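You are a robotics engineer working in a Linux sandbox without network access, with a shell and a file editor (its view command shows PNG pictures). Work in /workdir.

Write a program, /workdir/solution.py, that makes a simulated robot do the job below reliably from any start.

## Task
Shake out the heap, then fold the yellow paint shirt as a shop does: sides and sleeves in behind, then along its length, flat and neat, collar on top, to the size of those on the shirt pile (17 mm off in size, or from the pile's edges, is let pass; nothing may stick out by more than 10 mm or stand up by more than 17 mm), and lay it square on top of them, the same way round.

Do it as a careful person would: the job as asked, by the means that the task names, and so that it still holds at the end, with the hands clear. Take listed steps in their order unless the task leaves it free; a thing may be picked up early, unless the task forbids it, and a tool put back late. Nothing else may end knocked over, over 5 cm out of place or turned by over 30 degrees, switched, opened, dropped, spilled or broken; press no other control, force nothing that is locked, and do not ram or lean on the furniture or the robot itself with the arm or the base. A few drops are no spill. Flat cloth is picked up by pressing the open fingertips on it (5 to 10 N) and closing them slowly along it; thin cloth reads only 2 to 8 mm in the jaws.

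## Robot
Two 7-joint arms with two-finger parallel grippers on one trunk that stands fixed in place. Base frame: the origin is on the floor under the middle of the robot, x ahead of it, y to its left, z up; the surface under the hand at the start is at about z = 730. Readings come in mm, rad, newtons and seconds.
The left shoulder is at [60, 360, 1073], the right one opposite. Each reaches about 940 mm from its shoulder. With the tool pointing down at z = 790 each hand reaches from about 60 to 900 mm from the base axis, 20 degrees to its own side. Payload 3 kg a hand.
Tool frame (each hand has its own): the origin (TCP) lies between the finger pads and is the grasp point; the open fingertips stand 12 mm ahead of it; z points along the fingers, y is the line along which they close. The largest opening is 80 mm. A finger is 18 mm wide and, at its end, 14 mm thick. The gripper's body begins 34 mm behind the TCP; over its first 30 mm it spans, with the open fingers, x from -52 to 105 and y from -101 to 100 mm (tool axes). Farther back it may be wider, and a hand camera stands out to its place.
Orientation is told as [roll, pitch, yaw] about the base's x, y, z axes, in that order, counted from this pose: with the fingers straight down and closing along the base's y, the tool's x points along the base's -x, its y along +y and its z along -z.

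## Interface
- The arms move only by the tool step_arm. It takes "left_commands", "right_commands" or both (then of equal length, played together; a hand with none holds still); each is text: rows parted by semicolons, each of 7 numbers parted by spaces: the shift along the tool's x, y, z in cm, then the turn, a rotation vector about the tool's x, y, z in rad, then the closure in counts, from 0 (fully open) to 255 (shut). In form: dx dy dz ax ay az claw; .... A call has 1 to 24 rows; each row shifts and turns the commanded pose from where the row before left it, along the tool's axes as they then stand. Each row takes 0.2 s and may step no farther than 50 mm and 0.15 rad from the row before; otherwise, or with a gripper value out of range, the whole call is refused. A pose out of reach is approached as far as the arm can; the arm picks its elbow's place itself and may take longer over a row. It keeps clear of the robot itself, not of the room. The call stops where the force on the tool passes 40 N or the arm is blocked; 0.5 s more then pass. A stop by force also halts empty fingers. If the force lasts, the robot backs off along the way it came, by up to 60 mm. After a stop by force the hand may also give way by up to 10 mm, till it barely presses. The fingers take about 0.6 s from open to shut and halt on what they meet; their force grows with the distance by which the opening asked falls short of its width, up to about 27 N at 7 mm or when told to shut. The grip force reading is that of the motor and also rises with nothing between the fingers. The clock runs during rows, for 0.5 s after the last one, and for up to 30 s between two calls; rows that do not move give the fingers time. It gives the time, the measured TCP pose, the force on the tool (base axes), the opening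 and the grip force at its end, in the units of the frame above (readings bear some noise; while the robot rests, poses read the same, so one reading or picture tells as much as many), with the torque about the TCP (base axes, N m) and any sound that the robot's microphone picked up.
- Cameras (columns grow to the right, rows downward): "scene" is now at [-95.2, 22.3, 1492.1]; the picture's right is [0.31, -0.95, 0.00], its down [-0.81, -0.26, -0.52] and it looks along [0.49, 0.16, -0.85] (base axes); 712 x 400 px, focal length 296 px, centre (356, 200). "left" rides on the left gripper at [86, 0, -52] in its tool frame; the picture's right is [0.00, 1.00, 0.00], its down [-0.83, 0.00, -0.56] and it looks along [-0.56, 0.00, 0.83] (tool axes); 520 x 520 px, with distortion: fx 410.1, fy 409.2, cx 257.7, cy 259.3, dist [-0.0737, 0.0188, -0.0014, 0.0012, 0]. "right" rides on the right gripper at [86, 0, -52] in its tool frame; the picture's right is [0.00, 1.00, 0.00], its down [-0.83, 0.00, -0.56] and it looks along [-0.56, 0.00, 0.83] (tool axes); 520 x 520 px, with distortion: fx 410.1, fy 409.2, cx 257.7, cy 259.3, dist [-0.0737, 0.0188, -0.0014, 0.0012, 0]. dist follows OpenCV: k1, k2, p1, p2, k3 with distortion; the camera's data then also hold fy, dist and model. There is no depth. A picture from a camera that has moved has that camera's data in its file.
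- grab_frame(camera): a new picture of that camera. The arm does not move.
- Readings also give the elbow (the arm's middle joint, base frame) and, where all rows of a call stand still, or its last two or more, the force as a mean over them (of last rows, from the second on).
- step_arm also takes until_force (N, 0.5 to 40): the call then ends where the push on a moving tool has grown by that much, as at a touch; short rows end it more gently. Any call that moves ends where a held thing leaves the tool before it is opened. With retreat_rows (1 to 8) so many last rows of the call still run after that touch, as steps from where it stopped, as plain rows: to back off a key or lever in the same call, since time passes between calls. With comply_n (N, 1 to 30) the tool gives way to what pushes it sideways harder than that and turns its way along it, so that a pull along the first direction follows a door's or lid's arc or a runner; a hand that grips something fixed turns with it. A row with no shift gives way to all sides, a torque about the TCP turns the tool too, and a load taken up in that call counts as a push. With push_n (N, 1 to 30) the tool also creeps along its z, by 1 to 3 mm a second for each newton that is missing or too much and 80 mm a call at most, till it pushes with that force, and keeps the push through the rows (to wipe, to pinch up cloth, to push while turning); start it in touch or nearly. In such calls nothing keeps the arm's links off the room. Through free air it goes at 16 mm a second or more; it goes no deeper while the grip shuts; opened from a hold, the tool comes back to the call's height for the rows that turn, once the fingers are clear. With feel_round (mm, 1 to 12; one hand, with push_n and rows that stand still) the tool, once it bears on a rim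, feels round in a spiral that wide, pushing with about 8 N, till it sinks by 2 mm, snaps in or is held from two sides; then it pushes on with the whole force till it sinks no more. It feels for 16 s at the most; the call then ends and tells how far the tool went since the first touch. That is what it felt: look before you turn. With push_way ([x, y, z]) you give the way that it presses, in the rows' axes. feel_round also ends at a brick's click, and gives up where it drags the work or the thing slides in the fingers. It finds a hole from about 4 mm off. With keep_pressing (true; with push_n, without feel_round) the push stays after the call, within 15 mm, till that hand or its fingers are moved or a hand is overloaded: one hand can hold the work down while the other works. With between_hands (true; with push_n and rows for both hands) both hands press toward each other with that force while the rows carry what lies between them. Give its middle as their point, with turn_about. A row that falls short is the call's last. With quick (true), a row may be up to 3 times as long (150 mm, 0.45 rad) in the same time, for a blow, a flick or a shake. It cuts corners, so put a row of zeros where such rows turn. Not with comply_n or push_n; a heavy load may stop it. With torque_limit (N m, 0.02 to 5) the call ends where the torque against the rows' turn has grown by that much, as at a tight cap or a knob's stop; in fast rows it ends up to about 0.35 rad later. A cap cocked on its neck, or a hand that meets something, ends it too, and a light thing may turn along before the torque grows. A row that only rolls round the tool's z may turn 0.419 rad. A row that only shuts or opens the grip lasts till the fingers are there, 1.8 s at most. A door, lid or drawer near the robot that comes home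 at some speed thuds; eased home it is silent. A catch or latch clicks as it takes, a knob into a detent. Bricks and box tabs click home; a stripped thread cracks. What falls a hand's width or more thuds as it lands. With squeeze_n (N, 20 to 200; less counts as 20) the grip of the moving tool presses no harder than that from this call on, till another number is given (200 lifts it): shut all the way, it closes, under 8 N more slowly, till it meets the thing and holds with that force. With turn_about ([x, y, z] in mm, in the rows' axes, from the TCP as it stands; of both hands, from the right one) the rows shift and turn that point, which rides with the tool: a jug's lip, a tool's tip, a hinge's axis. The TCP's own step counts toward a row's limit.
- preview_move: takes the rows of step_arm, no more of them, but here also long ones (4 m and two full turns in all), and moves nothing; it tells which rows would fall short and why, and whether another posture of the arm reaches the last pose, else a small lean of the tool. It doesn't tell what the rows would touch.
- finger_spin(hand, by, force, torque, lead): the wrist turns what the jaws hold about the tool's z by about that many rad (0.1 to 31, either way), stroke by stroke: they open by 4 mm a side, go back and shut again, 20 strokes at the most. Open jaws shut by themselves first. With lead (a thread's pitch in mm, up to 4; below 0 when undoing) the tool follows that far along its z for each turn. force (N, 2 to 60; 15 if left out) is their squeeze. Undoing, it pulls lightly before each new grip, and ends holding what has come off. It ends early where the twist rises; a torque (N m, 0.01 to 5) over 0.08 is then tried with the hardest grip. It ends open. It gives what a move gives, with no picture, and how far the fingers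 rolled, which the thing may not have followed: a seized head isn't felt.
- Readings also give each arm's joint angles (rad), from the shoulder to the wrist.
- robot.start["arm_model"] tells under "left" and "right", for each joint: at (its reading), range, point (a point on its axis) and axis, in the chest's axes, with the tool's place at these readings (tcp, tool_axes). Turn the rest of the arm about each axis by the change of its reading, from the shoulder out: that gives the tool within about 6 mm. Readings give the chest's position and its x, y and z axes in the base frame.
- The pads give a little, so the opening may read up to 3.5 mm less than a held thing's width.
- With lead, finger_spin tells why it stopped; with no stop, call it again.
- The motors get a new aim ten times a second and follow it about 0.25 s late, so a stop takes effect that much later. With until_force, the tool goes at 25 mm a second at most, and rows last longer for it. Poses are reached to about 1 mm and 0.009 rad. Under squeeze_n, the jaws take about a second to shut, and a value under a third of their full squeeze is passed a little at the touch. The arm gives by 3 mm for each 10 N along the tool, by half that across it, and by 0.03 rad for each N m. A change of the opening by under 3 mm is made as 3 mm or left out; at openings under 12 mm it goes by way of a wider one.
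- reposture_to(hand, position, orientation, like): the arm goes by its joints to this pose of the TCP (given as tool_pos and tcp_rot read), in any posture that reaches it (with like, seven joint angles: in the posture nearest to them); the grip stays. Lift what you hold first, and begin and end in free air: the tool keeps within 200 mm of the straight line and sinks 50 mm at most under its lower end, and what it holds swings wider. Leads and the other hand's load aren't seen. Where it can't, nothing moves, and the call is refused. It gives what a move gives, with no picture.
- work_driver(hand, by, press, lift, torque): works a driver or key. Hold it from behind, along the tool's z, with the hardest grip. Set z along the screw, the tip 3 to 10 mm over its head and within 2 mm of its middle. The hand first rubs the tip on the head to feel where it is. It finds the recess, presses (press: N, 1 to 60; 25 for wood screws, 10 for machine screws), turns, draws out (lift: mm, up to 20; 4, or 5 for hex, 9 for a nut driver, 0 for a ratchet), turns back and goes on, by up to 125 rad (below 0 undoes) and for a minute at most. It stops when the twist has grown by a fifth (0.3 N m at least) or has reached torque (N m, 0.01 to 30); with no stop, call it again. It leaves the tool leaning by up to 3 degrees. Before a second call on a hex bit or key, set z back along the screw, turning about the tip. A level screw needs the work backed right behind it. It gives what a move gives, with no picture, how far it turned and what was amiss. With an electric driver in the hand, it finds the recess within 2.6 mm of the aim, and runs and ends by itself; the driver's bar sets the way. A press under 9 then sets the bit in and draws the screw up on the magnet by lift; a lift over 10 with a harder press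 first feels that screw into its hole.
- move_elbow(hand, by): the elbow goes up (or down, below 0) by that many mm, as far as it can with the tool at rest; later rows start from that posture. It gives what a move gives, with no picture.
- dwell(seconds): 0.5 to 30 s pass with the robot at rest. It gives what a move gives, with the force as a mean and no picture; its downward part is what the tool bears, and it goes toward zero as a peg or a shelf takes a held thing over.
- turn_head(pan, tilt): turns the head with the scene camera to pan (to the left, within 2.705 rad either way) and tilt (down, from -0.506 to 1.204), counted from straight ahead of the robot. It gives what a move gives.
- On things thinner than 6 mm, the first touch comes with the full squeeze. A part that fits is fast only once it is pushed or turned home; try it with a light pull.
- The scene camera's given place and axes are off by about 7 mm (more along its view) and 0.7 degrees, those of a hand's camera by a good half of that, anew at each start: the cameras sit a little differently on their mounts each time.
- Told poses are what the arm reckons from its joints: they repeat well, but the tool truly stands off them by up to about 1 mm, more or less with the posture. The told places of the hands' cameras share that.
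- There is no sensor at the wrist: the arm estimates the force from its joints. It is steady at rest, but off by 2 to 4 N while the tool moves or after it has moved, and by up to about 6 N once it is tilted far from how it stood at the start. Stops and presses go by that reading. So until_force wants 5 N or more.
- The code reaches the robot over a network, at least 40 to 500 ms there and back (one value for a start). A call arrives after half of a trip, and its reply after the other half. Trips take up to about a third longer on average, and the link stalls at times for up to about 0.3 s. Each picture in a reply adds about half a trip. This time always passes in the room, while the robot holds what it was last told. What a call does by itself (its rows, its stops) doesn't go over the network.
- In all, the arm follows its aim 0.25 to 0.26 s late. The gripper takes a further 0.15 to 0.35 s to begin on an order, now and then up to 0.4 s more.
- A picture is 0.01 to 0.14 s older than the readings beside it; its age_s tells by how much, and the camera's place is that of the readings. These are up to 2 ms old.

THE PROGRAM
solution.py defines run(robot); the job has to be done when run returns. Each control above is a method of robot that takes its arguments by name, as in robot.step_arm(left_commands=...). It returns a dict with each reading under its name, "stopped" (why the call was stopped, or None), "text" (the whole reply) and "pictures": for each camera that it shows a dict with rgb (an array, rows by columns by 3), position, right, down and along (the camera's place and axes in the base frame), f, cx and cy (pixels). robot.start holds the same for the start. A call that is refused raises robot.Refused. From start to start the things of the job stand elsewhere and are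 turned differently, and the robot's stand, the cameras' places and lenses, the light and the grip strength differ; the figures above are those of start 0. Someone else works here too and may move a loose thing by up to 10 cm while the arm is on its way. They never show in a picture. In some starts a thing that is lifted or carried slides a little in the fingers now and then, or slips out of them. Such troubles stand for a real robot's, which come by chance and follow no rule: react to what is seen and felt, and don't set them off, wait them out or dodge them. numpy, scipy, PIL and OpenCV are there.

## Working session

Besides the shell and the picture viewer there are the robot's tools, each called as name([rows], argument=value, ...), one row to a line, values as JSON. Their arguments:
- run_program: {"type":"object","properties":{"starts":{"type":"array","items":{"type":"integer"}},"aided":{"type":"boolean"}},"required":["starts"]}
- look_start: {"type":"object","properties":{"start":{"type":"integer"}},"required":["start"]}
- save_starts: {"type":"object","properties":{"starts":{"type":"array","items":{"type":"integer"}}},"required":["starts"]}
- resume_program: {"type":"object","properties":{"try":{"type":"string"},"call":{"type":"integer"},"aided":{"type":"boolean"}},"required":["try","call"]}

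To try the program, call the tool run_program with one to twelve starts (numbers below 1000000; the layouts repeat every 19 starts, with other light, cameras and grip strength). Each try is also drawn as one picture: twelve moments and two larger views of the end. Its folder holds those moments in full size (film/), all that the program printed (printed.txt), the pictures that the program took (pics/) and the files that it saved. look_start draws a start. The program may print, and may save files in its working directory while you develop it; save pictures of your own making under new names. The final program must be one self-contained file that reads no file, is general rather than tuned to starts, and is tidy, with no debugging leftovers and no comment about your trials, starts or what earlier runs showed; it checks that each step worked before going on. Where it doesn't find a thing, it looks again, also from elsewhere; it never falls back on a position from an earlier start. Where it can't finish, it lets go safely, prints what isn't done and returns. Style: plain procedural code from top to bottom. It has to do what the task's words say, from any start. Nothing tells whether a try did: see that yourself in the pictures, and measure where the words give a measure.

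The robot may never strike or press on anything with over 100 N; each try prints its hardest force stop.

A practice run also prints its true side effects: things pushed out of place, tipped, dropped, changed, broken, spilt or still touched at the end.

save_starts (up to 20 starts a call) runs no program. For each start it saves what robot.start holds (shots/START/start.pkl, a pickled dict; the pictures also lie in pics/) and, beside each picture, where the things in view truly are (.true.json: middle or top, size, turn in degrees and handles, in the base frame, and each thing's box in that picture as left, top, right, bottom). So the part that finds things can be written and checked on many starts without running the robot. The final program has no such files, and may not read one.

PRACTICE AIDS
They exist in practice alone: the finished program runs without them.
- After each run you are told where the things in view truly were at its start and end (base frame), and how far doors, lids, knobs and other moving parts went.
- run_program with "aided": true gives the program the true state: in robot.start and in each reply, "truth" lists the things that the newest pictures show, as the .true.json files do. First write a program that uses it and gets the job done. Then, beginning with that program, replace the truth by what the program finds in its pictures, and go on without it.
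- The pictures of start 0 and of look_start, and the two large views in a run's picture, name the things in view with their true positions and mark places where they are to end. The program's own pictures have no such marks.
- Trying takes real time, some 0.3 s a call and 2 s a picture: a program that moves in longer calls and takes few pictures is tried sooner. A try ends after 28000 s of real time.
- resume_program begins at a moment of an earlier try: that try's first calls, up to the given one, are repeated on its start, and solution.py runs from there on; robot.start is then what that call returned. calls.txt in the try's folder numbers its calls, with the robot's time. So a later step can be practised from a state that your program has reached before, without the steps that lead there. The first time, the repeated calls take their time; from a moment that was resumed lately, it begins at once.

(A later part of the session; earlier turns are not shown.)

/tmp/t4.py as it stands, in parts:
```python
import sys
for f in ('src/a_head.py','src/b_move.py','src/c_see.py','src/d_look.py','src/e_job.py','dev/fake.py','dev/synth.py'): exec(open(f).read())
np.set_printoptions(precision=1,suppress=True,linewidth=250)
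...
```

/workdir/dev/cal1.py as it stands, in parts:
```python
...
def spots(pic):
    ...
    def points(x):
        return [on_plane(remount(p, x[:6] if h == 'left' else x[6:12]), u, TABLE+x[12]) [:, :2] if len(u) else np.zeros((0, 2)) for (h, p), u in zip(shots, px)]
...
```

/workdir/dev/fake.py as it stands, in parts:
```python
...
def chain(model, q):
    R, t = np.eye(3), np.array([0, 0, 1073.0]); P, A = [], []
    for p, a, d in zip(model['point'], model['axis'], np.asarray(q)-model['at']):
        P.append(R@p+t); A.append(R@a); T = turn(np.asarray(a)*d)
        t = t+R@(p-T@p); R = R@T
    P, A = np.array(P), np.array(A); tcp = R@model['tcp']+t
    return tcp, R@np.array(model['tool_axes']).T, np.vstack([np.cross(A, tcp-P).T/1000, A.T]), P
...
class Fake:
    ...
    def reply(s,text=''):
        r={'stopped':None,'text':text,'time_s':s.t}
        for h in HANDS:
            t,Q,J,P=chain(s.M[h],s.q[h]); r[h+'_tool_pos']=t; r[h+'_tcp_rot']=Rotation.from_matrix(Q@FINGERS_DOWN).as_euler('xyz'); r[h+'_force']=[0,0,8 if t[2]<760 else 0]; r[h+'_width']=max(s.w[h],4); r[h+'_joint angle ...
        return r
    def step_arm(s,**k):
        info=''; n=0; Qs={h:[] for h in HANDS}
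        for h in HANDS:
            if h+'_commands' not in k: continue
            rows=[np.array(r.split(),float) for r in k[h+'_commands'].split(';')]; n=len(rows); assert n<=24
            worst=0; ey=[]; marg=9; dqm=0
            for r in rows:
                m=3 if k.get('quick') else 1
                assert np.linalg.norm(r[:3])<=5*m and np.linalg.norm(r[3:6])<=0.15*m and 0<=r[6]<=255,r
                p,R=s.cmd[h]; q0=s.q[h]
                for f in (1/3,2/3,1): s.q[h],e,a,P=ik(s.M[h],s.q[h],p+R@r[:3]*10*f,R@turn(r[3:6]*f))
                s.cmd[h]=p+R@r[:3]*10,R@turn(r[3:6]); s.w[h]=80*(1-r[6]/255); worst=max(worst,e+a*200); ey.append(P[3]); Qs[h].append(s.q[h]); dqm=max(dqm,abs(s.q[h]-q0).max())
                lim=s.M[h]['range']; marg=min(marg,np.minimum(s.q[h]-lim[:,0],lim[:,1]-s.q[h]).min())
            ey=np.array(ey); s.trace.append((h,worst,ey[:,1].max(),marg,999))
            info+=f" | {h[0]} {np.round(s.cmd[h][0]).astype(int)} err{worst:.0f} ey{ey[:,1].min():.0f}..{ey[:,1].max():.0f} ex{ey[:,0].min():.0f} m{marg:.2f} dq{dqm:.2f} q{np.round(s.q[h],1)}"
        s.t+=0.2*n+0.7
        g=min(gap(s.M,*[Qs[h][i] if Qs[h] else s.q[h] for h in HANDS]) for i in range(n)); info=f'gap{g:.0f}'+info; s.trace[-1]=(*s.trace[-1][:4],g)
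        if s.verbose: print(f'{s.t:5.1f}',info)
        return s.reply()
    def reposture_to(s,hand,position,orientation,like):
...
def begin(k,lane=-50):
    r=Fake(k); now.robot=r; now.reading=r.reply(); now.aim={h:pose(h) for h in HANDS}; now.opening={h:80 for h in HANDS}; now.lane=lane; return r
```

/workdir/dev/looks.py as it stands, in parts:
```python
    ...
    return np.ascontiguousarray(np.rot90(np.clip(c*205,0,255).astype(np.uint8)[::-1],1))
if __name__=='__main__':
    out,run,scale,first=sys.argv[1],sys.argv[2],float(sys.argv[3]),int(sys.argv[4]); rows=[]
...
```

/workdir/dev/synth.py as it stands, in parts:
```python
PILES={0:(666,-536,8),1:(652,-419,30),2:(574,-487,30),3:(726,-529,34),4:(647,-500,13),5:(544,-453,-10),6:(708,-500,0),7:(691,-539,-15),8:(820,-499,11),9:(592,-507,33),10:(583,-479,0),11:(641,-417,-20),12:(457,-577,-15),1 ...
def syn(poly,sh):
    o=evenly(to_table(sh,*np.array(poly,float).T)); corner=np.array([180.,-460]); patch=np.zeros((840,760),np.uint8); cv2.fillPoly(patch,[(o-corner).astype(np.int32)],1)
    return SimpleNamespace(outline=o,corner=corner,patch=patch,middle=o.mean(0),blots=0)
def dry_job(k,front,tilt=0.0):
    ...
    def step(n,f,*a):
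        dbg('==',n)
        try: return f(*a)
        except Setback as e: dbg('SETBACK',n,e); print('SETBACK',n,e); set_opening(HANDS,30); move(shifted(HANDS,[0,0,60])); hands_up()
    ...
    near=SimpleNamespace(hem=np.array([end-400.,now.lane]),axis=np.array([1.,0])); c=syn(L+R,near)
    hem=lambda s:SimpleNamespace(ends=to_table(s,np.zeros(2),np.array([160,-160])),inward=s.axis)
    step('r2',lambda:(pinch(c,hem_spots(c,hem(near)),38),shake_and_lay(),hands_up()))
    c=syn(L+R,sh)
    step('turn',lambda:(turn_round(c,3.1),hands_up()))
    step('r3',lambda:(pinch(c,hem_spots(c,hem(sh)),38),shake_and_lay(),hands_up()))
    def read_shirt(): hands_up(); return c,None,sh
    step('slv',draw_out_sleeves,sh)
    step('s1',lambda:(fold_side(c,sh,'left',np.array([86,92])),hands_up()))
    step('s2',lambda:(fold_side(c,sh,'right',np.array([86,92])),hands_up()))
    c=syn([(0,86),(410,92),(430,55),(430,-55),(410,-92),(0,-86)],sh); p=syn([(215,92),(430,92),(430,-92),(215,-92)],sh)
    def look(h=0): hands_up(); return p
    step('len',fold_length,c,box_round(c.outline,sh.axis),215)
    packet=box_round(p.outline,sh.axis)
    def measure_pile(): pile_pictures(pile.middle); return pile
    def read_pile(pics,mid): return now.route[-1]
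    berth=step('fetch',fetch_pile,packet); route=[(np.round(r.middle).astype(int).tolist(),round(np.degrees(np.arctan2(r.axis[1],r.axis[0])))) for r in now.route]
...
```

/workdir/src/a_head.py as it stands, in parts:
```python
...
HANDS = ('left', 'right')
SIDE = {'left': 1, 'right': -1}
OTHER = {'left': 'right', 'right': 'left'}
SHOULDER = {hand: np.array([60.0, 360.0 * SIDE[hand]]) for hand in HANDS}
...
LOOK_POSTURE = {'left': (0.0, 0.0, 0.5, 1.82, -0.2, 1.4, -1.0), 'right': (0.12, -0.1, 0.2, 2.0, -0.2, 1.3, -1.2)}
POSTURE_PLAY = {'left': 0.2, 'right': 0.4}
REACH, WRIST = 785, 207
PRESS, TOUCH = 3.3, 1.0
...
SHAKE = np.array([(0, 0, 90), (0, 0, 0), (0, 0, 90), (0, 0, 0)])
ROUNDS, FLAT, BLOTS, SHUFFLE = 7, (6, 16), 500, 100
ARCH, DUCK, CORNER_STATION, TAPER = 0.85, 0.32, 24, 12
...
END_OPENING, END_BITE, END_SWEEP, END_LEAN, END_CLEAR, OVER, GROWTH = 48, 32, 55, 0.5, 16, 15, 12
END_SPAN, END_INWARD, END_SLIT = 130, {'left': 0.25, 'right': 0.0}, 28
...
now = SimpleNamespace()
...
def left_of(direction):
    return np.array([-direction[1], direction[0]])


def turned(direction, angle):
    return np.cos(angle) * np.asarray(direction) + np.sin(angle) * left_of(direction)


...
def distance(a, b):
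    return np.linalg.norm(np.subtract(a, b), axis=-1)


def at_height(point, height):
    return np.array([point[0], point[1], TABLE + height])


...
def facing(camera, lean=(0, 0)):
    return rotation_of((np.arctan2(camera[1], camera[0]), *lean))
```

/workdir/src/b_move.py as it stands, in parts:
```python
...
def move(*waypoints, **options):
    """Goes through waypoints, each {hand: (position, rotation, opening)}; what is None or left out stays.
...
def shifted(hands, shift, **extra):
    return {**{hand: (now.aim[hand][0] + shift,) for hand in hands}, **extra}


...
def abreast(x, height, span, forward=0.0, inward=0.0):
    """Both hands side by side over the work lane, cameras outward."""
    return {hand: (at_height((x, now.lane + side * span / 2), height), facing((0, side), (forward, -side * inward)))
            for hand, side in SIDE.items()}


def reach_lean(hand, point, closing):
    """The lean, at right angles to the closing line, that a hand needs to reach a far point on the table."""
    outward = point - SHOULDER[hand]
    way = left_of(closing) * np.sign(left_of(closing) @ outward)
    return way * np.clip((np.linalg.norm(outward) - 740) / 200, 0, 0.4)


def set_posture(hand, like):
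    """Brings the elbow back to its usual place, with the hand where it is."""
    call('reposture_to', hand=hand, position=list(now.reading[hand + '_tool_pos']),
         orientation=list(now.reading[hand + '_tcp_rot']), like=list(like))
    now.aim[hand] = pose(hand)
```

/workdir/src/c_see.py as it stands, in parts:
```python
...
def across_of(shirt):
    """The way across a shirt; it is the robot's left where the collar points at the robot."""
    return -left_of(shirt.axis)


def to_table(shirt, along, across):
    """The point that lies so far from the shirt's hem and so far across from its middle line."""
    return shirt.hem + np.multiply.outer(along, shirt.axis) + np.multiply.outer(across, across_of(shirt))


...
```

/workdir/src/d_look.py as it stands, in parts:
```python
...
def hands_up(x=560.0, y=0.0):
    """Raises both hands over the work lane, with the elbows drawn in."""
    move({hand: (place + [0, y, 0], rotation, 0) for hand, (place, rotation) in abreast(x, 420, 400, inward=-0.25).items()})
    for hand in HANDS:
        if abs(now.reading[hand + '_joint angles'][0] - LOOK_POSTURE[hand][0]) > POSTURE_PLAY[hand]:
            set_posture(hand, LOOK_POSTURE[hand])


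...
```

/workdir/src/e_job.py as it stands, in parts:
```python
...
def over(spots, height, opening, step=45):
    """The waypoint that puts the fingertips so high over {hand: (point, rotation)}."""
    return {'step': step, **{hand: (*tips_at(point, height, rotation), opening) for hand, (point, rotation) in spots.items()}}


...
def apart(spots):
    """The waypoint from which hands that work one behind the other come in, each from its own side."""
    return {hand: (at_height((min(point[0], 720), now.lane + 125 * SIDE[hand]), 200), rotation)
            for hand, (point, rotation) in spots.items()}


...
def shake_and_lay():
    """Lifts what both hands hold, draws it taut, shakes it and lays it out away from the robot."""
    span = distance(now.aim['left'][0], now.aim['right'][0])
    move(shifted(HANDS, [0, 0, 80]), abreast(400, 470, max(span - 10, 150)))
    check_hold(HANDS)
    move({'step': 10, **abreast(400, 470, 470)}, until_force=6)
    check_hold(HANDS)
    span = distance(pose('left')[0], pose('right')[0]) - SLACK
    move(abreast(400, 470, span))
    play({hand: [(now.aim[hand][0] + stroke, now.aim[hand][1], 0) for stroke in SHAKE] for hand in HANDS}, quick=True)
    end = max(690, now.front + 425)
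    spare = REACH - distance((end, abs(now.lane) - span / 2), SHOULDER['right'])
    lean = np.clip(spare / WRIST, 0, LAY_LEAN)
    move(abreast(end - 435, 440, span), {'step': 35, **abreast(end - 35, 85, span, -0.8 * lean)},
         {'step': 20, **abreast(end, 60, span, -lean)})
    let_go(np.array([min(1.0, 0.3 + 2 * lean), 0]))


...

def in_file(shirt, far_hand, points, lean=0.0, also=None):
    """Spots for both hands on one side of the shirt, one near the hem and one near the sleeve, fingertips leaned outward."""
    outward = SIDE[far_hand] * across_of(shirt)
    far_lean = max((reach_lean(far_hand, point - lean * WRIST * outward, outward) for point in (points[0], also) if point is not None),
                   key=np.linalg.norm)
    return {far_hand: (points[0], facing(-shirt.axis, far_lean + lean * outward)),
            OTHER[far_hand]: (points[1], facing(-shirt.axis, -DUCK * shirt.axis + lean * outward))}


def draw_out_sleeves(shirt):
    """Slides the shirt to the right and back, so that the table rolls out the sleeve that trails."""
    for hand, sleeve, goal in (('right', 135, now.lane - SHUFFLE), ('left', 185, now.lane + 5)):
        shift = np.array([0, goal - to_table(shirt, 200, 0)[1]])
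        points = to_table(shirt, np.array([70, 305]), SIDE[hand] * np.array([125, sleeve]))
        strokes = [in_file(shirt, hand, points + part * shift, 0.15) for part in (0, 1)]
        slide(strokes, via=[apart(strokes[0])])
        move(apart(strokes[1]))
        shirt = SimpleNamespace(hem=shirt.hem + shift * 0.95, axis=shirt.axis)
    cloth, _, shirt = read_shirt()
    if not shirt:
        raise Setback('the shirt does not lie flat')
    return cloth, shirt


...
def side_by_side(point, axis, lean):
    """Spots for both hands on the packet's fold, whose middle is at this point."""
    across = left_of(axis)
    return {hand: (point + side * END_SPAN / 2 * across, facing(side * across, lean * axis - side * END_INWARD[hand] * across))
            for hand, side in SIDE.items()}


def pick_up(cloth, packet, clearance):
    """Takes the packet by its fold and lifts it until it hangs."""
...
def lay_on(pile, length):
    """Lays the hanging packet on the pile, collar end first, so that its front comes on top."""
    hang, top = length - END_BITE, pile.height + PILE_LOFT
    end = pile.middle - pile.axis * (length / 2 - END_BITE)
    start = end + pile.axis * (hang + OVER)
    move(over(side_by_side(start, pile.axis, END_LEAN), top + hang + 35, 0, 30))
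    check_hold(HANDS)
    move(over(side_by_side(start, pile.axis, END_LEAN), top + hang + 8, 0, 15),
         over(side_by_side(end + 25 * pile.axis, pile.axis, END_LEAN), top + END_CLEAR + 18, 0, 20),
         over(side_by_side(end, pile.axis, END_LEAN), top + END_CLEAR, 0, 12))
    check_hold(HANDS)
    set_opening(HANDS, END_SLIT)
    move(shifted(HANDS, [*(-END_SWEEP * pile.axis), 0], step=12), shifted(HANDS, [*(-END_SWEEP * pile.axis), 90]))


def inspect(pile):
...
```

```bash
cd /workdir && python - <<'EOF'
import re
def sub(f,a,b):
    s=open(f).read(); assert s.count(a)==1,(f,a,s.count(a)); open(f,'w').write(s.replace(a,b))
sub('src/b_move.py','''    """The lean, at right angles to the closing line, that a hand needs to reach a far point on the table."""
    outward = point - SHOULDER[hand]
    way = left_of(closing) * np.sign(left_of(closing) @ outward)
    return way * np.clip((np.linalg.norm(outward) - 740) / 200, 0, 0.4)
''','''    """The lean, at right angles to the closing line, that a hand needs for a far or very near point on the table."""
    outward = point - SHOULDER[hand]
    way, reach = left_of(closing) * np.sign(left_of(closing) @ outward), np.linalg.norm(outward)
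    return way * np.clip((reach - np.clip(reach, *EASY_REACH)) / 200, -0.4, 0.4)
''')
sub('src/a_head.py','REACH, WRIST = 785, 207','REACH, EASY_REACH, WRIST = 785, (365, 740), 207')
sub('src/e_job.py','''    return {hand: (at_height((min(point[0], 720), now.lane + 125 * SIDE[hand]), 200), rotation)
            for hand, (point, rotation) in spots.items()}
''','''    return {hand: (at_height((np.clip(point[0], 460, 720), now.lane + 125 * SIDE[hand]), 200), facing((1, 0)))
            for hand, (point, _) in spots.items()}
''')
sub('src/e_job.py','''def in_file(shirt, far_hand, points, lean=0.0, also=None):
    """Spots for both hands on one side of the shirt, one near the hem and one near the sleeve, fingertips leaned outward."""
    outward = SIDE[far_hand] * across_of(shirt)
    far_lean = max((reach_lean(far_hand, point - lean * WRIST * outward, outward) for point in (points[0], also) if point is not None),
                   key=np.linalg.norm)
    return {far_hand: (points[0], facing(-shirt.axis, far_lean + lean * outward)),
            OTHER[far_hand]: (points[1], facing(-shirt.axis, -DUCK * shirt.axis + lean * outward))}
''','''def in_file(shirt, far_hand, points, lean=0.0):
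    """Spots for both hands on one side of the shirt, near the hem and near the sleeve, with the fingertips leaned outward.

    The near hand ducks under the other arm as far as it reaches across.
    """
    outward, near_hand = SIDE[far_hand] * across_of(shirt), OTHER[far_hand]
    far_lean = reach_lean(far_hand, points[0] - lean * WRIST * outward, outward)
    duck = DUCK * np.clip((distance(points[1], SHOULDER[near_hand]) - 520) / 100, 0, 1)
    return {far_hand: (points[0], facing(-shirt.axis, far_lean + lean * outward)),
            near_hand: (points[1], facing(-shirt.axis, -duck * shirt.axis + lean * outward))}
''')
sub('src/e_job.py',"shift = np.array([0, goal - to_table(shirt, 200, 0)[1]])","shift = np.array([max(HEM_X, now.front + 450) - shirt.hem[0], goal - to_table(shirt, 200, 0)[1]])")
sub('src/a_head.py',"ROUNDS, FLAT, BLOTS, SHUFFLE = 7, (6, 16), 500, 100","ROUNDS, FLAT, BLOTS, SHUFFLE, HEM_X = 7, (6, 16), 500, 100, 755")
sub('src/e_job.py',"move(shifted(HANDS, [0, 0, 80]), abreast(400, 470, max(span - 10, 150)))","move(shifted(HANDS, [15, 0, 80]), abreast(400, 470, max(span - 10, 150)))")
sub('src/e_job.py',"""    move(shifted(HANDS, [*(-END_SWEEP * pile.axis), 0], step=12), shifted(HANDS, [*(-END_SWEEP * pile.axis), 90]))
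""","""    move(shifted(HANDS, [*(-END_SWEEP * pile.axis), 0], step=12),
         over(side_by_side(end - (END_SWEEP + 20) * pile.axis, pile.axis, 0.1), top + 110, END_SLIT))
""")
sub('dev/fake.py',"            ey=np.array(ey);","            if e>12: s.cmd[h]=chain(s.M[h],s.q[h])[:2]; short=True\n            ey=np.array(ey);")
sub('dev/fake.py',"info=''; n=0;","info=''; n=0; short=False;")
sub('dev/fake.py',"        if s.verbose: print(f'{s.t:5.1f}',info)\n        return s.reply()","        if s.verbose: print(f'{s.t:5.1f}',info)\n        return s.reply('out of reach' if short else '')")
sub('dev/synth.py',"    step('s1',","    sh=SimpleNamespace(hem=np.array([max(HEM_X,front+450),now.lane]),axis=sh.axis); c=syn(L+R,sh)\n    step('s1',")
EOF
cat > /tmp/laymap.py <<'EOF'
import sys
for f in ('src/a_head.py','src/b_move.py','src/c_see.py','src/d_look.py','src/e_job.py','dev/fake.py','dev/synth.py'): exec(open(f).read())
np.set_printoptions(precision=1,suppress=True,linewidth=250)
check_unmoved=lambda *a:None; check_hold=lambda *a:None; picture_from=lambda *a:None
for lane in (-55,20):
  for ang in (-0.25,0,0.25):
    out=''
    for x in (520,550,580,610,640,670,700):
        r=begin(0,lane); r.verbose=False; hands_up()
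        for h in HANDS: set_posture(h,LOOK_POSTURE[h])
        p=SimpleNamespace(middle=np.array([433.,lane]),axis=np.array([-1.,0]),length=215,width=185)
        pick_up(None,p,35); n=len(r.trace)
        try: lay_on(SimpleNamespace(middle=np.array([x,lane-235.]),axis=turned((1,0),ang),height=35),227)
        except Setback: pass
        T=r.trace[n:]; out+=f' | x{x} e{max(t[1] for t in T):3.0f} m{min(t[3] for t in T):.2f} g{min(t[4] for t in T):.0f}'
    print(lane,f'{ang:5}',out,flush=True)
EOF
python /tmp/laymap.py & python /tmp/t4.py; wait
```

```text
-55 -0.25  | x520 e 58 m0.00 g146 | x550 e  0 m0.02 g146 | x580 e 24 m0.00 g146 | x610 e 22 m0.26 g146 | x640 e 45 m0.24 g146 | x670 e 67 m0.26 g146 | x700 e 91 m0.27 g146
0 -55 t247  s2:G127 EY407  lay:ERR50 M0.00 [([666, -536], 8), ([585, -290], 1)]
-55     0  | x520 e 62 m0.00 g147 | x550 e 31 m0.00 g147 | x580 e 56 m0.00 g147 | x610 e 26 m0.00 g147 | x640 e 17 m0.24 g147 | x670 e 38 m0.27 g147 | x700 e 63 m0.23 g147
1 -55 t244  s2:G127 EY407  lay:ERR36 M0.00 [([652, -419], 30), ([597, -290], 2)]
-55  0.25  | x520 e 15 m0.00 g84 | x550 e 12 m0.00 g87 | x580 e  9 m0.00 g89 | x610 e  2 m0.00 g104 | x640 e  0 m0.09 g117 | x670 e 13 m0.27 g146 | x700 e 36 m0.27 g146
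20 -0.25  | x520 e  0 m0.00 g146 | x550 e  0 m0.08 g146 | x580 e  0 m0.16 g146 | x610 e  0 m0.24 g146 | x640 e  0 m0.11 g146 | x670 e 22 m0.31 g146 | x700 e 47 m0.32 g146
SETBACK lay a move was out of reach
2 -55 t244  s2:G127 EY407  lay:ERR30 M0.00 [([574, -487], 30), ([554, -290], 0)]
20     0  | x520 e 21 m0.00 g147 | x550 e 60 m0.00 g147 | x580 e 34 m0.00 g147 | x610 e  7 m0.00 g147 | x640 e  0 m0.04 g147 | x670 e  0 m0.10 g147 | x700 e 20 m0.31 g147
3 -55 t249  r1:ERR5  r2:ERR5  r3:ERR5  s2:G127 EY407  lay:ERR42 M0.00 [([726, -529], 34), ([591, -290], 2)]
20  0.25  | x520 e 42 m0.00 g140 | x550 e 58 m0.00 g142 | x580 e 27 m0.00 g144 | x610 e  0 m0.01 g146 | x640 e  0 m0.07 g146 | x670 e  0 m0.13 g146 | x700 e  0 m0.19 g146
4 -55 t245  r2:EY402  s2:G127 EY407  lay:ERR49 M0.00 [([647, -500], 13), ([585, -290], 2)]
5 20 t246  s2:EY433  len:ERR29 M0.00 lay:ERR33 M0.00 insp:EY569  ret:EY569  [([544, -453], -10), ([576, -215], -1)]
6 -55 t266  s2:G127 EY407  lay:ERR38 M0.00 ret:ERR31 M0.00 [([708, -500], 0), ([629, -290], 5), ([590, -290], 5)]
7 -55 t266  s2:G127 EY407  lay:ERR45 M0.00 ret:ERR17 M0.00 [([691, -539], -15), ([651, -290], 1), ([590, -290], 1)]
SETBACK ret a move was out of reachTraceback (most recent call last):
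  File "<string>", line 14, in step
  File "<string>", line 345, in return_pile
  File "<string>", line 304, in push_pile
  File "<string>", line 65, in move
  File "<string>", line 43, in play
Setback: a move was out of reach

During handling of the above exception, another exception occurred:

Traceback (most recent call last):
  File "/tmp/t4.py", line 26, in <module>
    for k in range(19): one(k,(-55,20)[k in (5,11,18,10,14)],False)
                        ~~~^^^^^^^^^^^^^^^^^^^^^^^^^^^^^^^^^^^^^^^^
  File "/tmp/t4.py", line 17, in one
    route=dry_job(k,FR.get(k,210)-10)
  File "<string>", line 40, in dry_job
  File "<string>", line 15, in step
  File "<string>", line 65, in move
  File "<string>", line 43, in play
Setback: a move was out of reach
```

```bash
cd /workdir && cat > /tmp/laymap.py <<'EOF'
import sys
for f in ('src/a_head.py','src/b_move.py','src/c_see.py','src/d_look.py','src/e_job.py','dev/fake.py','dev/synth.py'): exec(open(f).read())
np.set_printoptions(precision=2,suppress=True,linewidth=250)
check_unmoved=lambda *a:None; check_hold=lambda *a:None; picture_from=lambda *a:None
def go(lane,ang,x,like,verbose=False):
    r=begin(0,lane); r.verbose=verbose; hands_up()
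    set_posture('left',LOOK_POSTURE['left']); set_posture('right',like)
    if verbose: print(r.q['right'],r.reply()['right_elbow'])
    p=SimpleNamespace(middle=np.array([433.,lane]),axis=np.array([-1.,0]),length=215,width=185)
    n=len(r.trace); pick_up(None,p,35)
    try: lay_on(SimpleNamespace(middle=np.array([x,lane-235.]),axis=turned((1,0),ang),height=35),227)
    except Setback: pass
    T=r.trace[n:]; return f' | x{x} e{max(t[1] for t in T):3.0f} m{min(t[3] for t in T):.2f} g{min(t[4] for t in T):.0f}'
if __name__=='__main__':
  for like in ((-1.2,0.4,1.6,2.0,-0.6,1.3,-1.2),(-1.2,0.7,1.7,2.0,-0.9,1.4,-1.0)):
    go(-55,0,580,like,True)
    for lane in (-55,20):
      for ang in (-0.25,0,0.25):
        print(lane,f'{ang:5}',''.join(go(lane,ang,x,like) for x in (500,540,580,620,660)),flush=True)
EOF
python /tmp/laymap.py | cut -c1-240
```

```text
  3.3 gap271 | l [ 560  145 1150] err0 ey320..356 ex7 m0.45 dq0.10 q[ 0.3  0.   0.2  1.8 -0.2  1.4 -1. ] | r [ 560 -255 1150] err0 ey-345..-319 ex103 m0.99 dq0.13 q[ 0.2 -0.1  0.1  2.  -0.2  1.3 -1.2]
   reposture left [-0.01  0.02  0.49  1.83 -0.23  1.42 -1.03]
   reposture left [-0.01  0.02  0.49  1.83 -0.23  1.42 -1.03]
   reposture right [-1.51  0.36  1.96  1.97 -0.55  1.47 -0.97]
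[-1.51  0.36  1.96  1.97 -0.55  1.47 -0.97] [ 141.45 -437.12 1379.68]
  5.6 gap148 | l [533  13 854] err0 ey306..321 ex141 m0.85 dq0.13 q[ 0.1  0.5  0.5  2.2 -0.   0.4 -1. ] | r [ 533 -120  852] err0 ey-433..-393 ex145 m0.78 dq0.20 q[-0.5  0.6  1.   2.2 -0.8  0.7 -0.6]
  7.1 gap148 | l [533  13 753] err0 ey283..298 ex286 m0.81 dq0.09 q[ 0.2  0.7  0.4  2.1 -0.1  0.2 -1. ] | r [ 532 -120  751] err0 ey-405..-397 ex298 m0.81 dq0.11 q[-0.3  0.8  0.7  2.2 -1.   0.6 -0.4]
  8.0 gap148 | l [533  13 749] err0 ey282..282 ex316 m0.81 dq0.01 q[ 0.2  0.7  0.4  2.1 -0.1  0.2 -1. ] | r [ 532 -120  747] err0 ey-396..-396 ex331 m0.88 dq0.01 q[-0.3  0.8  0.7  2.2 -1.   0.6 -0.4]
  8.9 gap148 | l [533  13 746] err0 ey282..282 ex317 m0.80 dq0.01 q[ 0.2  0.7  0.4  2.1 -0.1  0.2 -1. ] | r [ 532 -120  744] err0 ey-395..-395 ex332 m0.88 dq0.01 q[-0.3  0.8  0.7  2.2 -1.   0.6 -0.4]
  9.8 gap148 | l [533  13 743] err0 ey281..281 ex318 m0.80 dq0.01 q[ 0.2  0.7  0.4  2.1 -0.1  0.2 -1. ] | r [ 532 -120  741] err0 ey-395..-395 ex334 m0.89 dq0.01 q[-0.3  0.8  0.7  2.2 -1.   0.6 -0.4]
 10.7 gap148 | l [533  13 739] err0 ey280..280 ex320 m0.79 dq0.01 q[ 0.2  0.7  0.4  2.1 -0.1  0.2 -1. ] | r [ 532 -120  737] err0 ey-394..-394 ex335 m0.89 dq0.01 q[-0.3  0.8  0.7  2.1 -1.   0.6 -0.4]
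 11.6 gap148 | l [533  13 739] err0 ey280..280 ex320 m0.79 dq0.00 q[ 0.2  0.7  0.4  2.1 -0.1  0.2 -1. ] | r [ 532 -120  737] err0 ey-394..-394 ex335 m0.89 dq0.00 q[-0.3  0.8  0.7  2.1 -1.   0.6 -0.4]
 15.1 gap147 | l [ 383   13 1006] err0 ey286..327 ex24 m0.35 dq0.10 q[ 0.3 -0.3  0.5  2.7  0.2  0.3 -0.9] | r [ 383 -120 1004] err0 ey-505..-359 ex109 m0.30 dq0.50 q[-1.6  0.6  2.3  2.7 -0.9  0.9 -0.2]
 18.6 gap147 | l [ 703 -222 1014] err0 ey183..315 ex50 m0.44 dq0.22 q[ 0.5  0.9  0.4  1.  -0.7  0.8 -0.5] | r [ 703 -355 1013] err0 ey-519..-492 ex107 m0.33 dq0.11 q[-1.2  0.6  1.3  2.1 -1.1  0.6 -0.8]
 22.9 gap147 | l [ 493 -222  800] err0 ey146..189 ex250 m0.76 dq0.09 q[ 0.8  0.8  0.1  1.7 -1.2  0.3  0.4] | r [ 493 -355  799] err0 ey-559..-510 ex193 m0.48 dq0.11 q[-1.3  0.7  1.   2.6 -2.3  0.4  0.2]
 23.8 gap147 | l [ 493 -222  800] err0 ey146..146 ex250 m0.86 dq0.00 q[ 0.8  0.8  0.1  1.7 -1.2  0.3  0.4] | r [ 493 -355  799] err0 ey-559..-559 ex193 m0.48 dq0.00 q[-1.3  0.7  1.   2.6 -2.3  0.4  0.2]
 26.3 gap147 | l [ 422 -222  896] err0 ey140..217 ex225 m0.86 dq0.24 q[ 0.4  0.6  0.6  1.9 -0.6  0.5 -0.2] | r [ 422 -355  894] err0 ey-559..-431 ex65 m0.18 dq0.70 q[-2.1  0.5  1.9  2.8 -1.   0.6 -0.9]
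-55 -0.25  | x500 e 43 m0.00 g146 | x540 e  0 m0.06 g146 | x580 e  0 m0.07 g146 | x620 e 30 m0.30 g146 | x660 e 60 m0.28 g146
-55     0  | x500 e 43 m0.00 g147 | x540 e 15 m0.00 g147 | x580 e  0 m0.18 g147 | x620 e  0 m0.27 g147 | x660 e 31 m0.28 g147
-55  0.25  | x500 e  3 m0.02 g146 | x540 e  0 m0.13 g146 | x580 e  0 m0.23 g146 | x620 e  0 m0.30 g146 | x660 e427 m0.00 g124
20 -0.25  | x500 e  0 m0.03 g146 | x540 e  0 m0.13 g146 | x580 e  0 m0.23 g146 | x620 e  0 m0.23 g146 | x660 e 14 m0.23 g146
20     0  | x500 e  0 m0.00 g147 | x540 e  0 m0.00 g147 | x580 e  0 m0.21 g147 | x620 e  0 m0.23 g147 | x660 e  0 m0.23 g147
20  0.25  | x500 e 23 m0.00 g146 | x540 e  0 m0.14 g146 | x580 e  0 m0.23 g146 | x620 e  0 m0.23 g146 | x660 e  0 m0.23 g146
  3.3 gap271 | l [ 560  145 1150] err0 ey320..356 ex7 m0.45 dq0.10 q[ 0.3  0.   0.2  1.8 -0.2  1.4 -1. ] | r [ 560 -255 1150] err0 ey-345..-319 ex103 m0.99 dq0.13 q[ 0.2 -0.1  0.1  2.  -0.2  1.3 -1.2]
   reposture left [-0.01  0.02  0.49  1.83 -0.23  1.42 -1.03]
   reposture left [-0.01  0.02  0.49  1.83 -0.23  1.42 -1.03]
   reposture right [-1.31  0.59  1.89  1.95 -0.75  1.6  -0.83]
[-1.31  0.59  1.89  1.95 -0.75  1.6  -0.83] [ 175.42 -488.97 1349.91]
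  5.6 gap148 | l [533  13 854] err0 ey306..321 ex141 m0.85 dq0.13 q[ 0.1  0.5  0.5  2.2 -0.   0.4 -1. ] | r [ 533 -120  852] err0 ey-493..-467 ex183 m0.81 dq0.11 q[-0.7  0.8  1.2  2.2 -1.   0.9 -0.4]
  7.1 gap148 | l [533  13 753] err0 ey283..298 ex286 m0.81 dq0.09 q[ 0.2  0.7  0.4  2.1 -0.1  0.2 -1. ] | r [ 532 -120  751] err0 ey-462..-452 ex316 m0.76 dq0.10 q[-0.5  1.   0.9  2.1 -1.2  0.8 -0.3]
  8.0 gap148 | l [533  13 749] err0 ey282..282 ex316 m0.81 dq0.01 q[ 0.2  0.7  0.4  2.1 -0.1  0.2 -1. ] | r [ 532 -120  747] err0 ey-452..-452 ex341 m0.76 dq0.01 q[-0.5  1.   0.9  2.1 -1.3  0.8 -0.3]
  8.9 gap148 | l [533  13 746] err0 ey282..282 ex317 m0.80 dq0.01 q[ 0.2  0.7  0.4  2.1 -0.1  0.2 -1. ] | r [ 532 -120  744] err0 ey-451..-451 ex343 m0.75 dq0.01 q[-0.5  1.   0.9  2.1 -1.3  0.8 -0.3]
  9.8 gap148 | l [533  13 743] err0 ey281..281 ex318 m0.80 dq0.01 q[ 0.2  0.7  0.4  2.1 -0.1  0.2 -1. ] | r [ 532 -120  741] err0 ey-451..-451 ex344 m0.74 dq0.01 q[-0.5  1.   0.9  2.1 -1.3  0.8 -0.3]
 10.7 gap148 | l [533  13 739] err0 ey280..280 ex320 m0.79 dq0.01 q[ 0.2  0.7  0.4  2.1 -0.1  0.2 -1. ] | r [ 532 -120  737] err0 ey-450..-450 ex345 m0.74 dq0.01 q[-0.5  1.   0.9  2.1 -1.3  0.8 -0.3]
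 11.6 gap148 | l [533  13 739] err0 ey280..280 ex320 m0.79 dq0.00 q[ 0.2  0.7  0.4  2.1 -0.1  0.2 -1. ] | r [ 532 -120  737] err0 ey-450..-450 ex345 m0.74 dq0.00 q[-0.5  1.   0.9  2.1 -1.3  0.8 -0.3]
 15.1 gap148 | l [ 383   13 1006] err0 ey286..327 ex24 m0.35 dq0.10 q[ 0.3 -0.3  0.5  2.7  0.2  0.3 -0.9] | r [ 383 -120 1004] err0 ey-539..-455 ex147 m0.32 dq0.14 q[-1.5  0.8  2.2  2.7 -1.1  1.  -0.1]
 18.6 gap147 | l [ 703 -222 1014] err0 ey183..315 ex50 m0.44 dq0.22 q[ 0.5  0.9  0.4  1.  -0.7  0.8 -0.5] | r [ 703 -355 1013] err0 ey-573..-545 ex139 m0.35 dq0.07 q[-1.3  0.9  1.4  2.1 -1.3  0.8 -0.7]
 22.9 gap147 | l [ 493 -222  800] err0 ey146..189 ex250 m0.76 dq0.09 q[ 0.8  0.8  0.1  1.7 -1.2  0.3  0.4] | r [ 493 -355  799] err0 ey-621..-574 ex160 m0.44 dq0.07 q[-1.5  0.9  1.1  2.6 -2.2  0.6 -0.1]
 23.8 gap147 | l [ 493 -222  800] err0 ey146..146 ex250 m0.86 dq0.00 q[ 0.8  0.8  0.1  1.7 -1.2  0.3  0.4] | r [ 493 -355  799] err0 ey-621..-621 ex160 m0.44 dq0.00 q[-1.5  0.9  1.1  2.6 -2.2  0.6 -0.1]
 26.3 gap147 | l [ 422 -222  896] err0 ey140..217 ex225 m0.86 dq0.24 q[ 0.4  0.6  0.6  1.9 -0.6  0.5 -0.2] | r [ 422 -355  894] err0 ey-622..-549 ex61 m0.21 dq0.36 q[-2.   0.7  1.8  2.8 -1.1  0.7 -0.8]
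-55 -0.25  | x500 e 34 m0.00 g146 | x540 e  0 m0.08 g146 | x580 e  0 m0.20 g146 | x620 e 30 m0.32 g146 | x660 e 60 m0.28 g146
-55     0  | x500 e 23 m0.00 g147 | x540 e  0 m0.10 g147 | x580 e  0 m0.21 g147 | x620 e  0 m0.32 g147 | x660 e 31 m0.28 g147
-55  0.25  | x500 e  0 m0.03 g146 | x540 e  0 m0.16 g146 | x580 e  0 m0.27 g146 | x620 e  0 m0.32 g146 | x660 e427 m0.00 g124
20 -0.25  | x500 e  0 m0.04 g146 | x540 e  0 m0.15 g146 | x580 e  0 m0.23 g146 | x620 e  0 m0.23 g146 | x660 e 14 m0.23 g146
20     0  | x500 e  0 m0.01 g147 | x540 e  0 m0.13 g147 | x580 e  0 m0.23 g147 | x620 e  0 m0.23 g147 | x660 e  0 m0.23 g147
20  0.25  | x500 e  0 m0.04 g146 | x540 e  0 m0.16 g146 | x580 e  0 m0.23 g146 | x620 e  0 m0.23 g146 | x660 e  0 m0.23 g146
```

```bash
cd /workdir && ls shots/0 shots/0/pics 2>/dev/null; python - <<'EOF'
import json,glob,numpy as np
for k in range(19):
    T={}
    for f in glob.glob(f'shots/{k}/**/*.true.json',recursive=True):
        d=json.load(open(f)); d=d if isinstance(d,list) else d.get('things',d)
        for t in d: T[t['name']]=t
    if k==0:
        for t in T.values(): print({a:b for a,b in t.items() if a!='box'})
    print(k,[(n[:14],t.get('centre') or t.get('middle') or t.get('top'),t.get('size'),t.get('turn')) for n,t in T.items() if 'yellow' not in n])
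EOF
```

```text
shots/0:
pics
start.pkl

shots/0/pics:
000_left.json
000_left.png
000_left.true.json
000_right.json
000_right.png
000_right.true.json
000_scene.json
000_scene.png
000_scene.true.json
{'name': 'yellow paint shirt', 'centre': [385.0, 59.0, 762.0], 'corners': [[486.0, 7.0, 734.0], [337.0, 176.0, 738.0], [287.0, 103.0, 732.0], [456.0, -41.0, 734.0]], 'top_z': 841.0, 'own_corners': [[464.0, 63.0, 731.0], [392.0, 54.0, 731.0], [336.0, 157.0, 731.0], [440.0, -18.0, 731.0]], 'lies_open': 0.2, 'neck': [301.0, 81.0, 735.0]}
{'name': 'laundry tray', 'centre': [623.0, 414.0, 755.0], 'size': [310.0, 240.0, 50.0], 'yaw': -12.0, 'tilt': 0, 'foot_top_z': [730.0, 780.0]}
{'name': 'folded purple paint shirt', 'centre': [666.0, -536.0, 761.0], 'size': [189.0, 229.0, 21.0], 'yaw': -82.0, 'tilt': 0, 'foot_top_z': [751.0, 772.0]}
0 [('laundry tray', [623.0, 414.0, 755.0], [310.0, 240.0, 50.0], None), ('folded purple ', [666.0, -536.0, 761.0], [189.0, 229.0, 21.0], None)]
1 [('laundry tray', [647.0, 418.0, 755.0], [310.0, 240.0, 50.0], None)]
2 [('laundry tray', [654.0, 416.0, 755.0], [310.0, 240.0, 50.0], None)]
3 [('laundry tray', [727.0, 397.0, 755.0], [310.0, 240.0, 50.0], None), ('folded purple ', [726.0, -529.0, 761.0], [189.0, 229.0, 21.0], None), ('folded teal pa', [728.0, -540.0, 740.0], [189.0, 229.0, 21.0], None)]
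4 [('laundry tray', [590.0, 397.0, 755.0], [310.0, 240.0, 50.0], None), ('folded purple ', [647.0, -500.0, 761.0], [189.0, 229.0, 21.0], None), ('folded teal pa', [650.0, -502.0, 740.0], [189.0, 229.0, 21.0], None)]
5 [('laundry tray', [637.0, 504.0, 755.0], [310.0, 240.0, 50.0], None)]
6 [('laundry tray', [669.0, 366.0, 755.0], [310.0, 240.0, 50.0], None)]
7 [('laundry tray', [565.0, 417.0, 755.0], [310.0, 240.0, 50.0], None), ('folded purple ', [691.0, -539.0, 761.0], [189.0, 229.0, 21.0], None)]
8 [('folded purple ', [820.0, -499.0, 761.0], [189.0, 229.0, 21.0], None), ('folded teal pa', [822.0, -501.0, 740.0], [189.0, 229.0, 21.0], None)]
9 [('laundry tray', [611.0, 386.0, 755.0], [310.0, 240.0, 50.0], None), ('folded purple ', [592.0, -507.0, 761.0], [189.0, 229.0, 21.0], None), ('folded teal pa', [595.0, -518.0, 740.0], [189.0, 229.0, 21.0], None)]
10 [('laundry tray', [643.0, 429.0, 755.0], [310.0, 240.0, 50.0], None)]
11 [('laundry tray', [662.0, 495.0, 755.0], [310.0, 240.0, 50.0], None)]
12 [('laundry tray', [643.0, 382.0, 755.0], [310.0, 240.0, 50.0], None)]
13 [('laundry tray', [749.0, 381.0, 755.0], [310.0, 240.0, 50.0], None)]
14 [('laundry tray', [567.0, 446.0, 755.0], [310.0, 240.0, 50.0], None)]
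15 []
16 [('laundry tray', [687.0, 400.0, 755.0], [310.0, 240.0, 50.0], None)]
17 [('laundry tray', [664.0, 403.0, 755.0], [310.0, 240.0, 50.0], None)]
18 [('laundry tray', [721.0, 492.0, 755.0], [310.0, 240.0, 50.0], None)]
```

```bash
cd /workdir && cat > /tmp/corr.py <<'EOF'
import json,glob,numpy as np,cv2
exec(open('dev/synth.py').read().split('\n')[0])
FR={15:360,3:310,8:310,13:310,16:310,1:260,6:260,18:260}
rows=[]
for k in range(19):
    T={}
    for f in glob.glob(f'shots/{k}/**/*.true.json',recursive=True):
        d=json.load(open(f)); d=d if isinstance(d,list) else d.get('things',d)
        for t in d: T[t['name']]=t
    def rect(c,a,l,w):
        u=np.array([np.cos(a),np.sin(a)]); v=np.array([-u[1],u[0]]); return np.array([np.array(c)+s*u*l/2+t*v*w/2 for s,t in ((1,1),(-1,1),(-1,-1),(1,-1))])
    P=rect(PILES[k][:2],np.radians(PILES[k][2]),229,189)
    t=T.get('laundry tray'); s=''
    if t:
        R=rect(t['centre'][:2],np.radians(t['yaw']),310,240); R=R[np.argsort(R[:,1])][:2]; s=R[np.argsort(R[:,0])].round().astype(int).tolist()
    P=P[np.argsort(-P[:,1])][:2]
    print(k,FR.get(k,210),'tray',s,t and t['yaw'],'pile',P[np.argsort(P[:,0])].round().astype(int).tolist())
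EOF
python /tmp/corr.py
```

```text
0 210 tray [[446, 329], [750, 264]] -12.0 pile [[539, -458], [766, -426]]
1 260 tray [[466, 342], [766, 262]] -15.0 pile [[506, -394], [704, -280]]
2 210 tray [[501, 293], [811, 299]] 1.0 pile [[428, -462], [626, -348]]
3 310 tray [[583, 264], [892, 291]] 5.0 pile [[578, -515], [768, -387]]
4 210 tray [[458, 252], [763, 306]] 10.0 pile [[514, -434], [737, -382]]
5 210 tray [[484, 381], [794, 387]] 1.0 pile [[448, -340], [673, -380]]
6 260 tray [[545, 214], [847, 284]] 13.0 pile [[594, -406], [822, -406]]
7 210 tray [[412, 294], [722, 300]] 1.0 pile [[605, -418], [826, -477]]
8 310 tray  None pile [[690, -428], [914, -384]]
9 210 tray [[462, 258], [772, 274]] 3.0 pile [[445, -490], [637, -365]]
10 210 tray [[509, 286], [815, 335]] 9.0 pile [[468, -384], [698, -384]]
11 210 tray [[497, 389], [806, 362]] -5.0 pile [[566, -289], [781, -367]]
12 210 tray [[460, 313], [756, 222]] -17.0 pile [[371, -456], [592, -515]]
13 310 tray [[584, 275], [893, 248]] -5.0 pile [[523, -458], [738, -380]]
14 210 tray [[418, 318], [728, 334]] 3.0 pile [[524, -420], [752, -420]]
15 360 tray  None pile [[720, -375], [928, -472]]
16 310 tray [[517, 303], [824, 260]] -8.0 pile [[620, -537], [845, -497]]
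17 210 tray [[497, 300], [806, 267]] -6.0 pile [[372, -540], [570, -426]]
18 260 tray [[575, 361], [884, 383]] 4.0 pile [[506, -398], [734, -398]]
```

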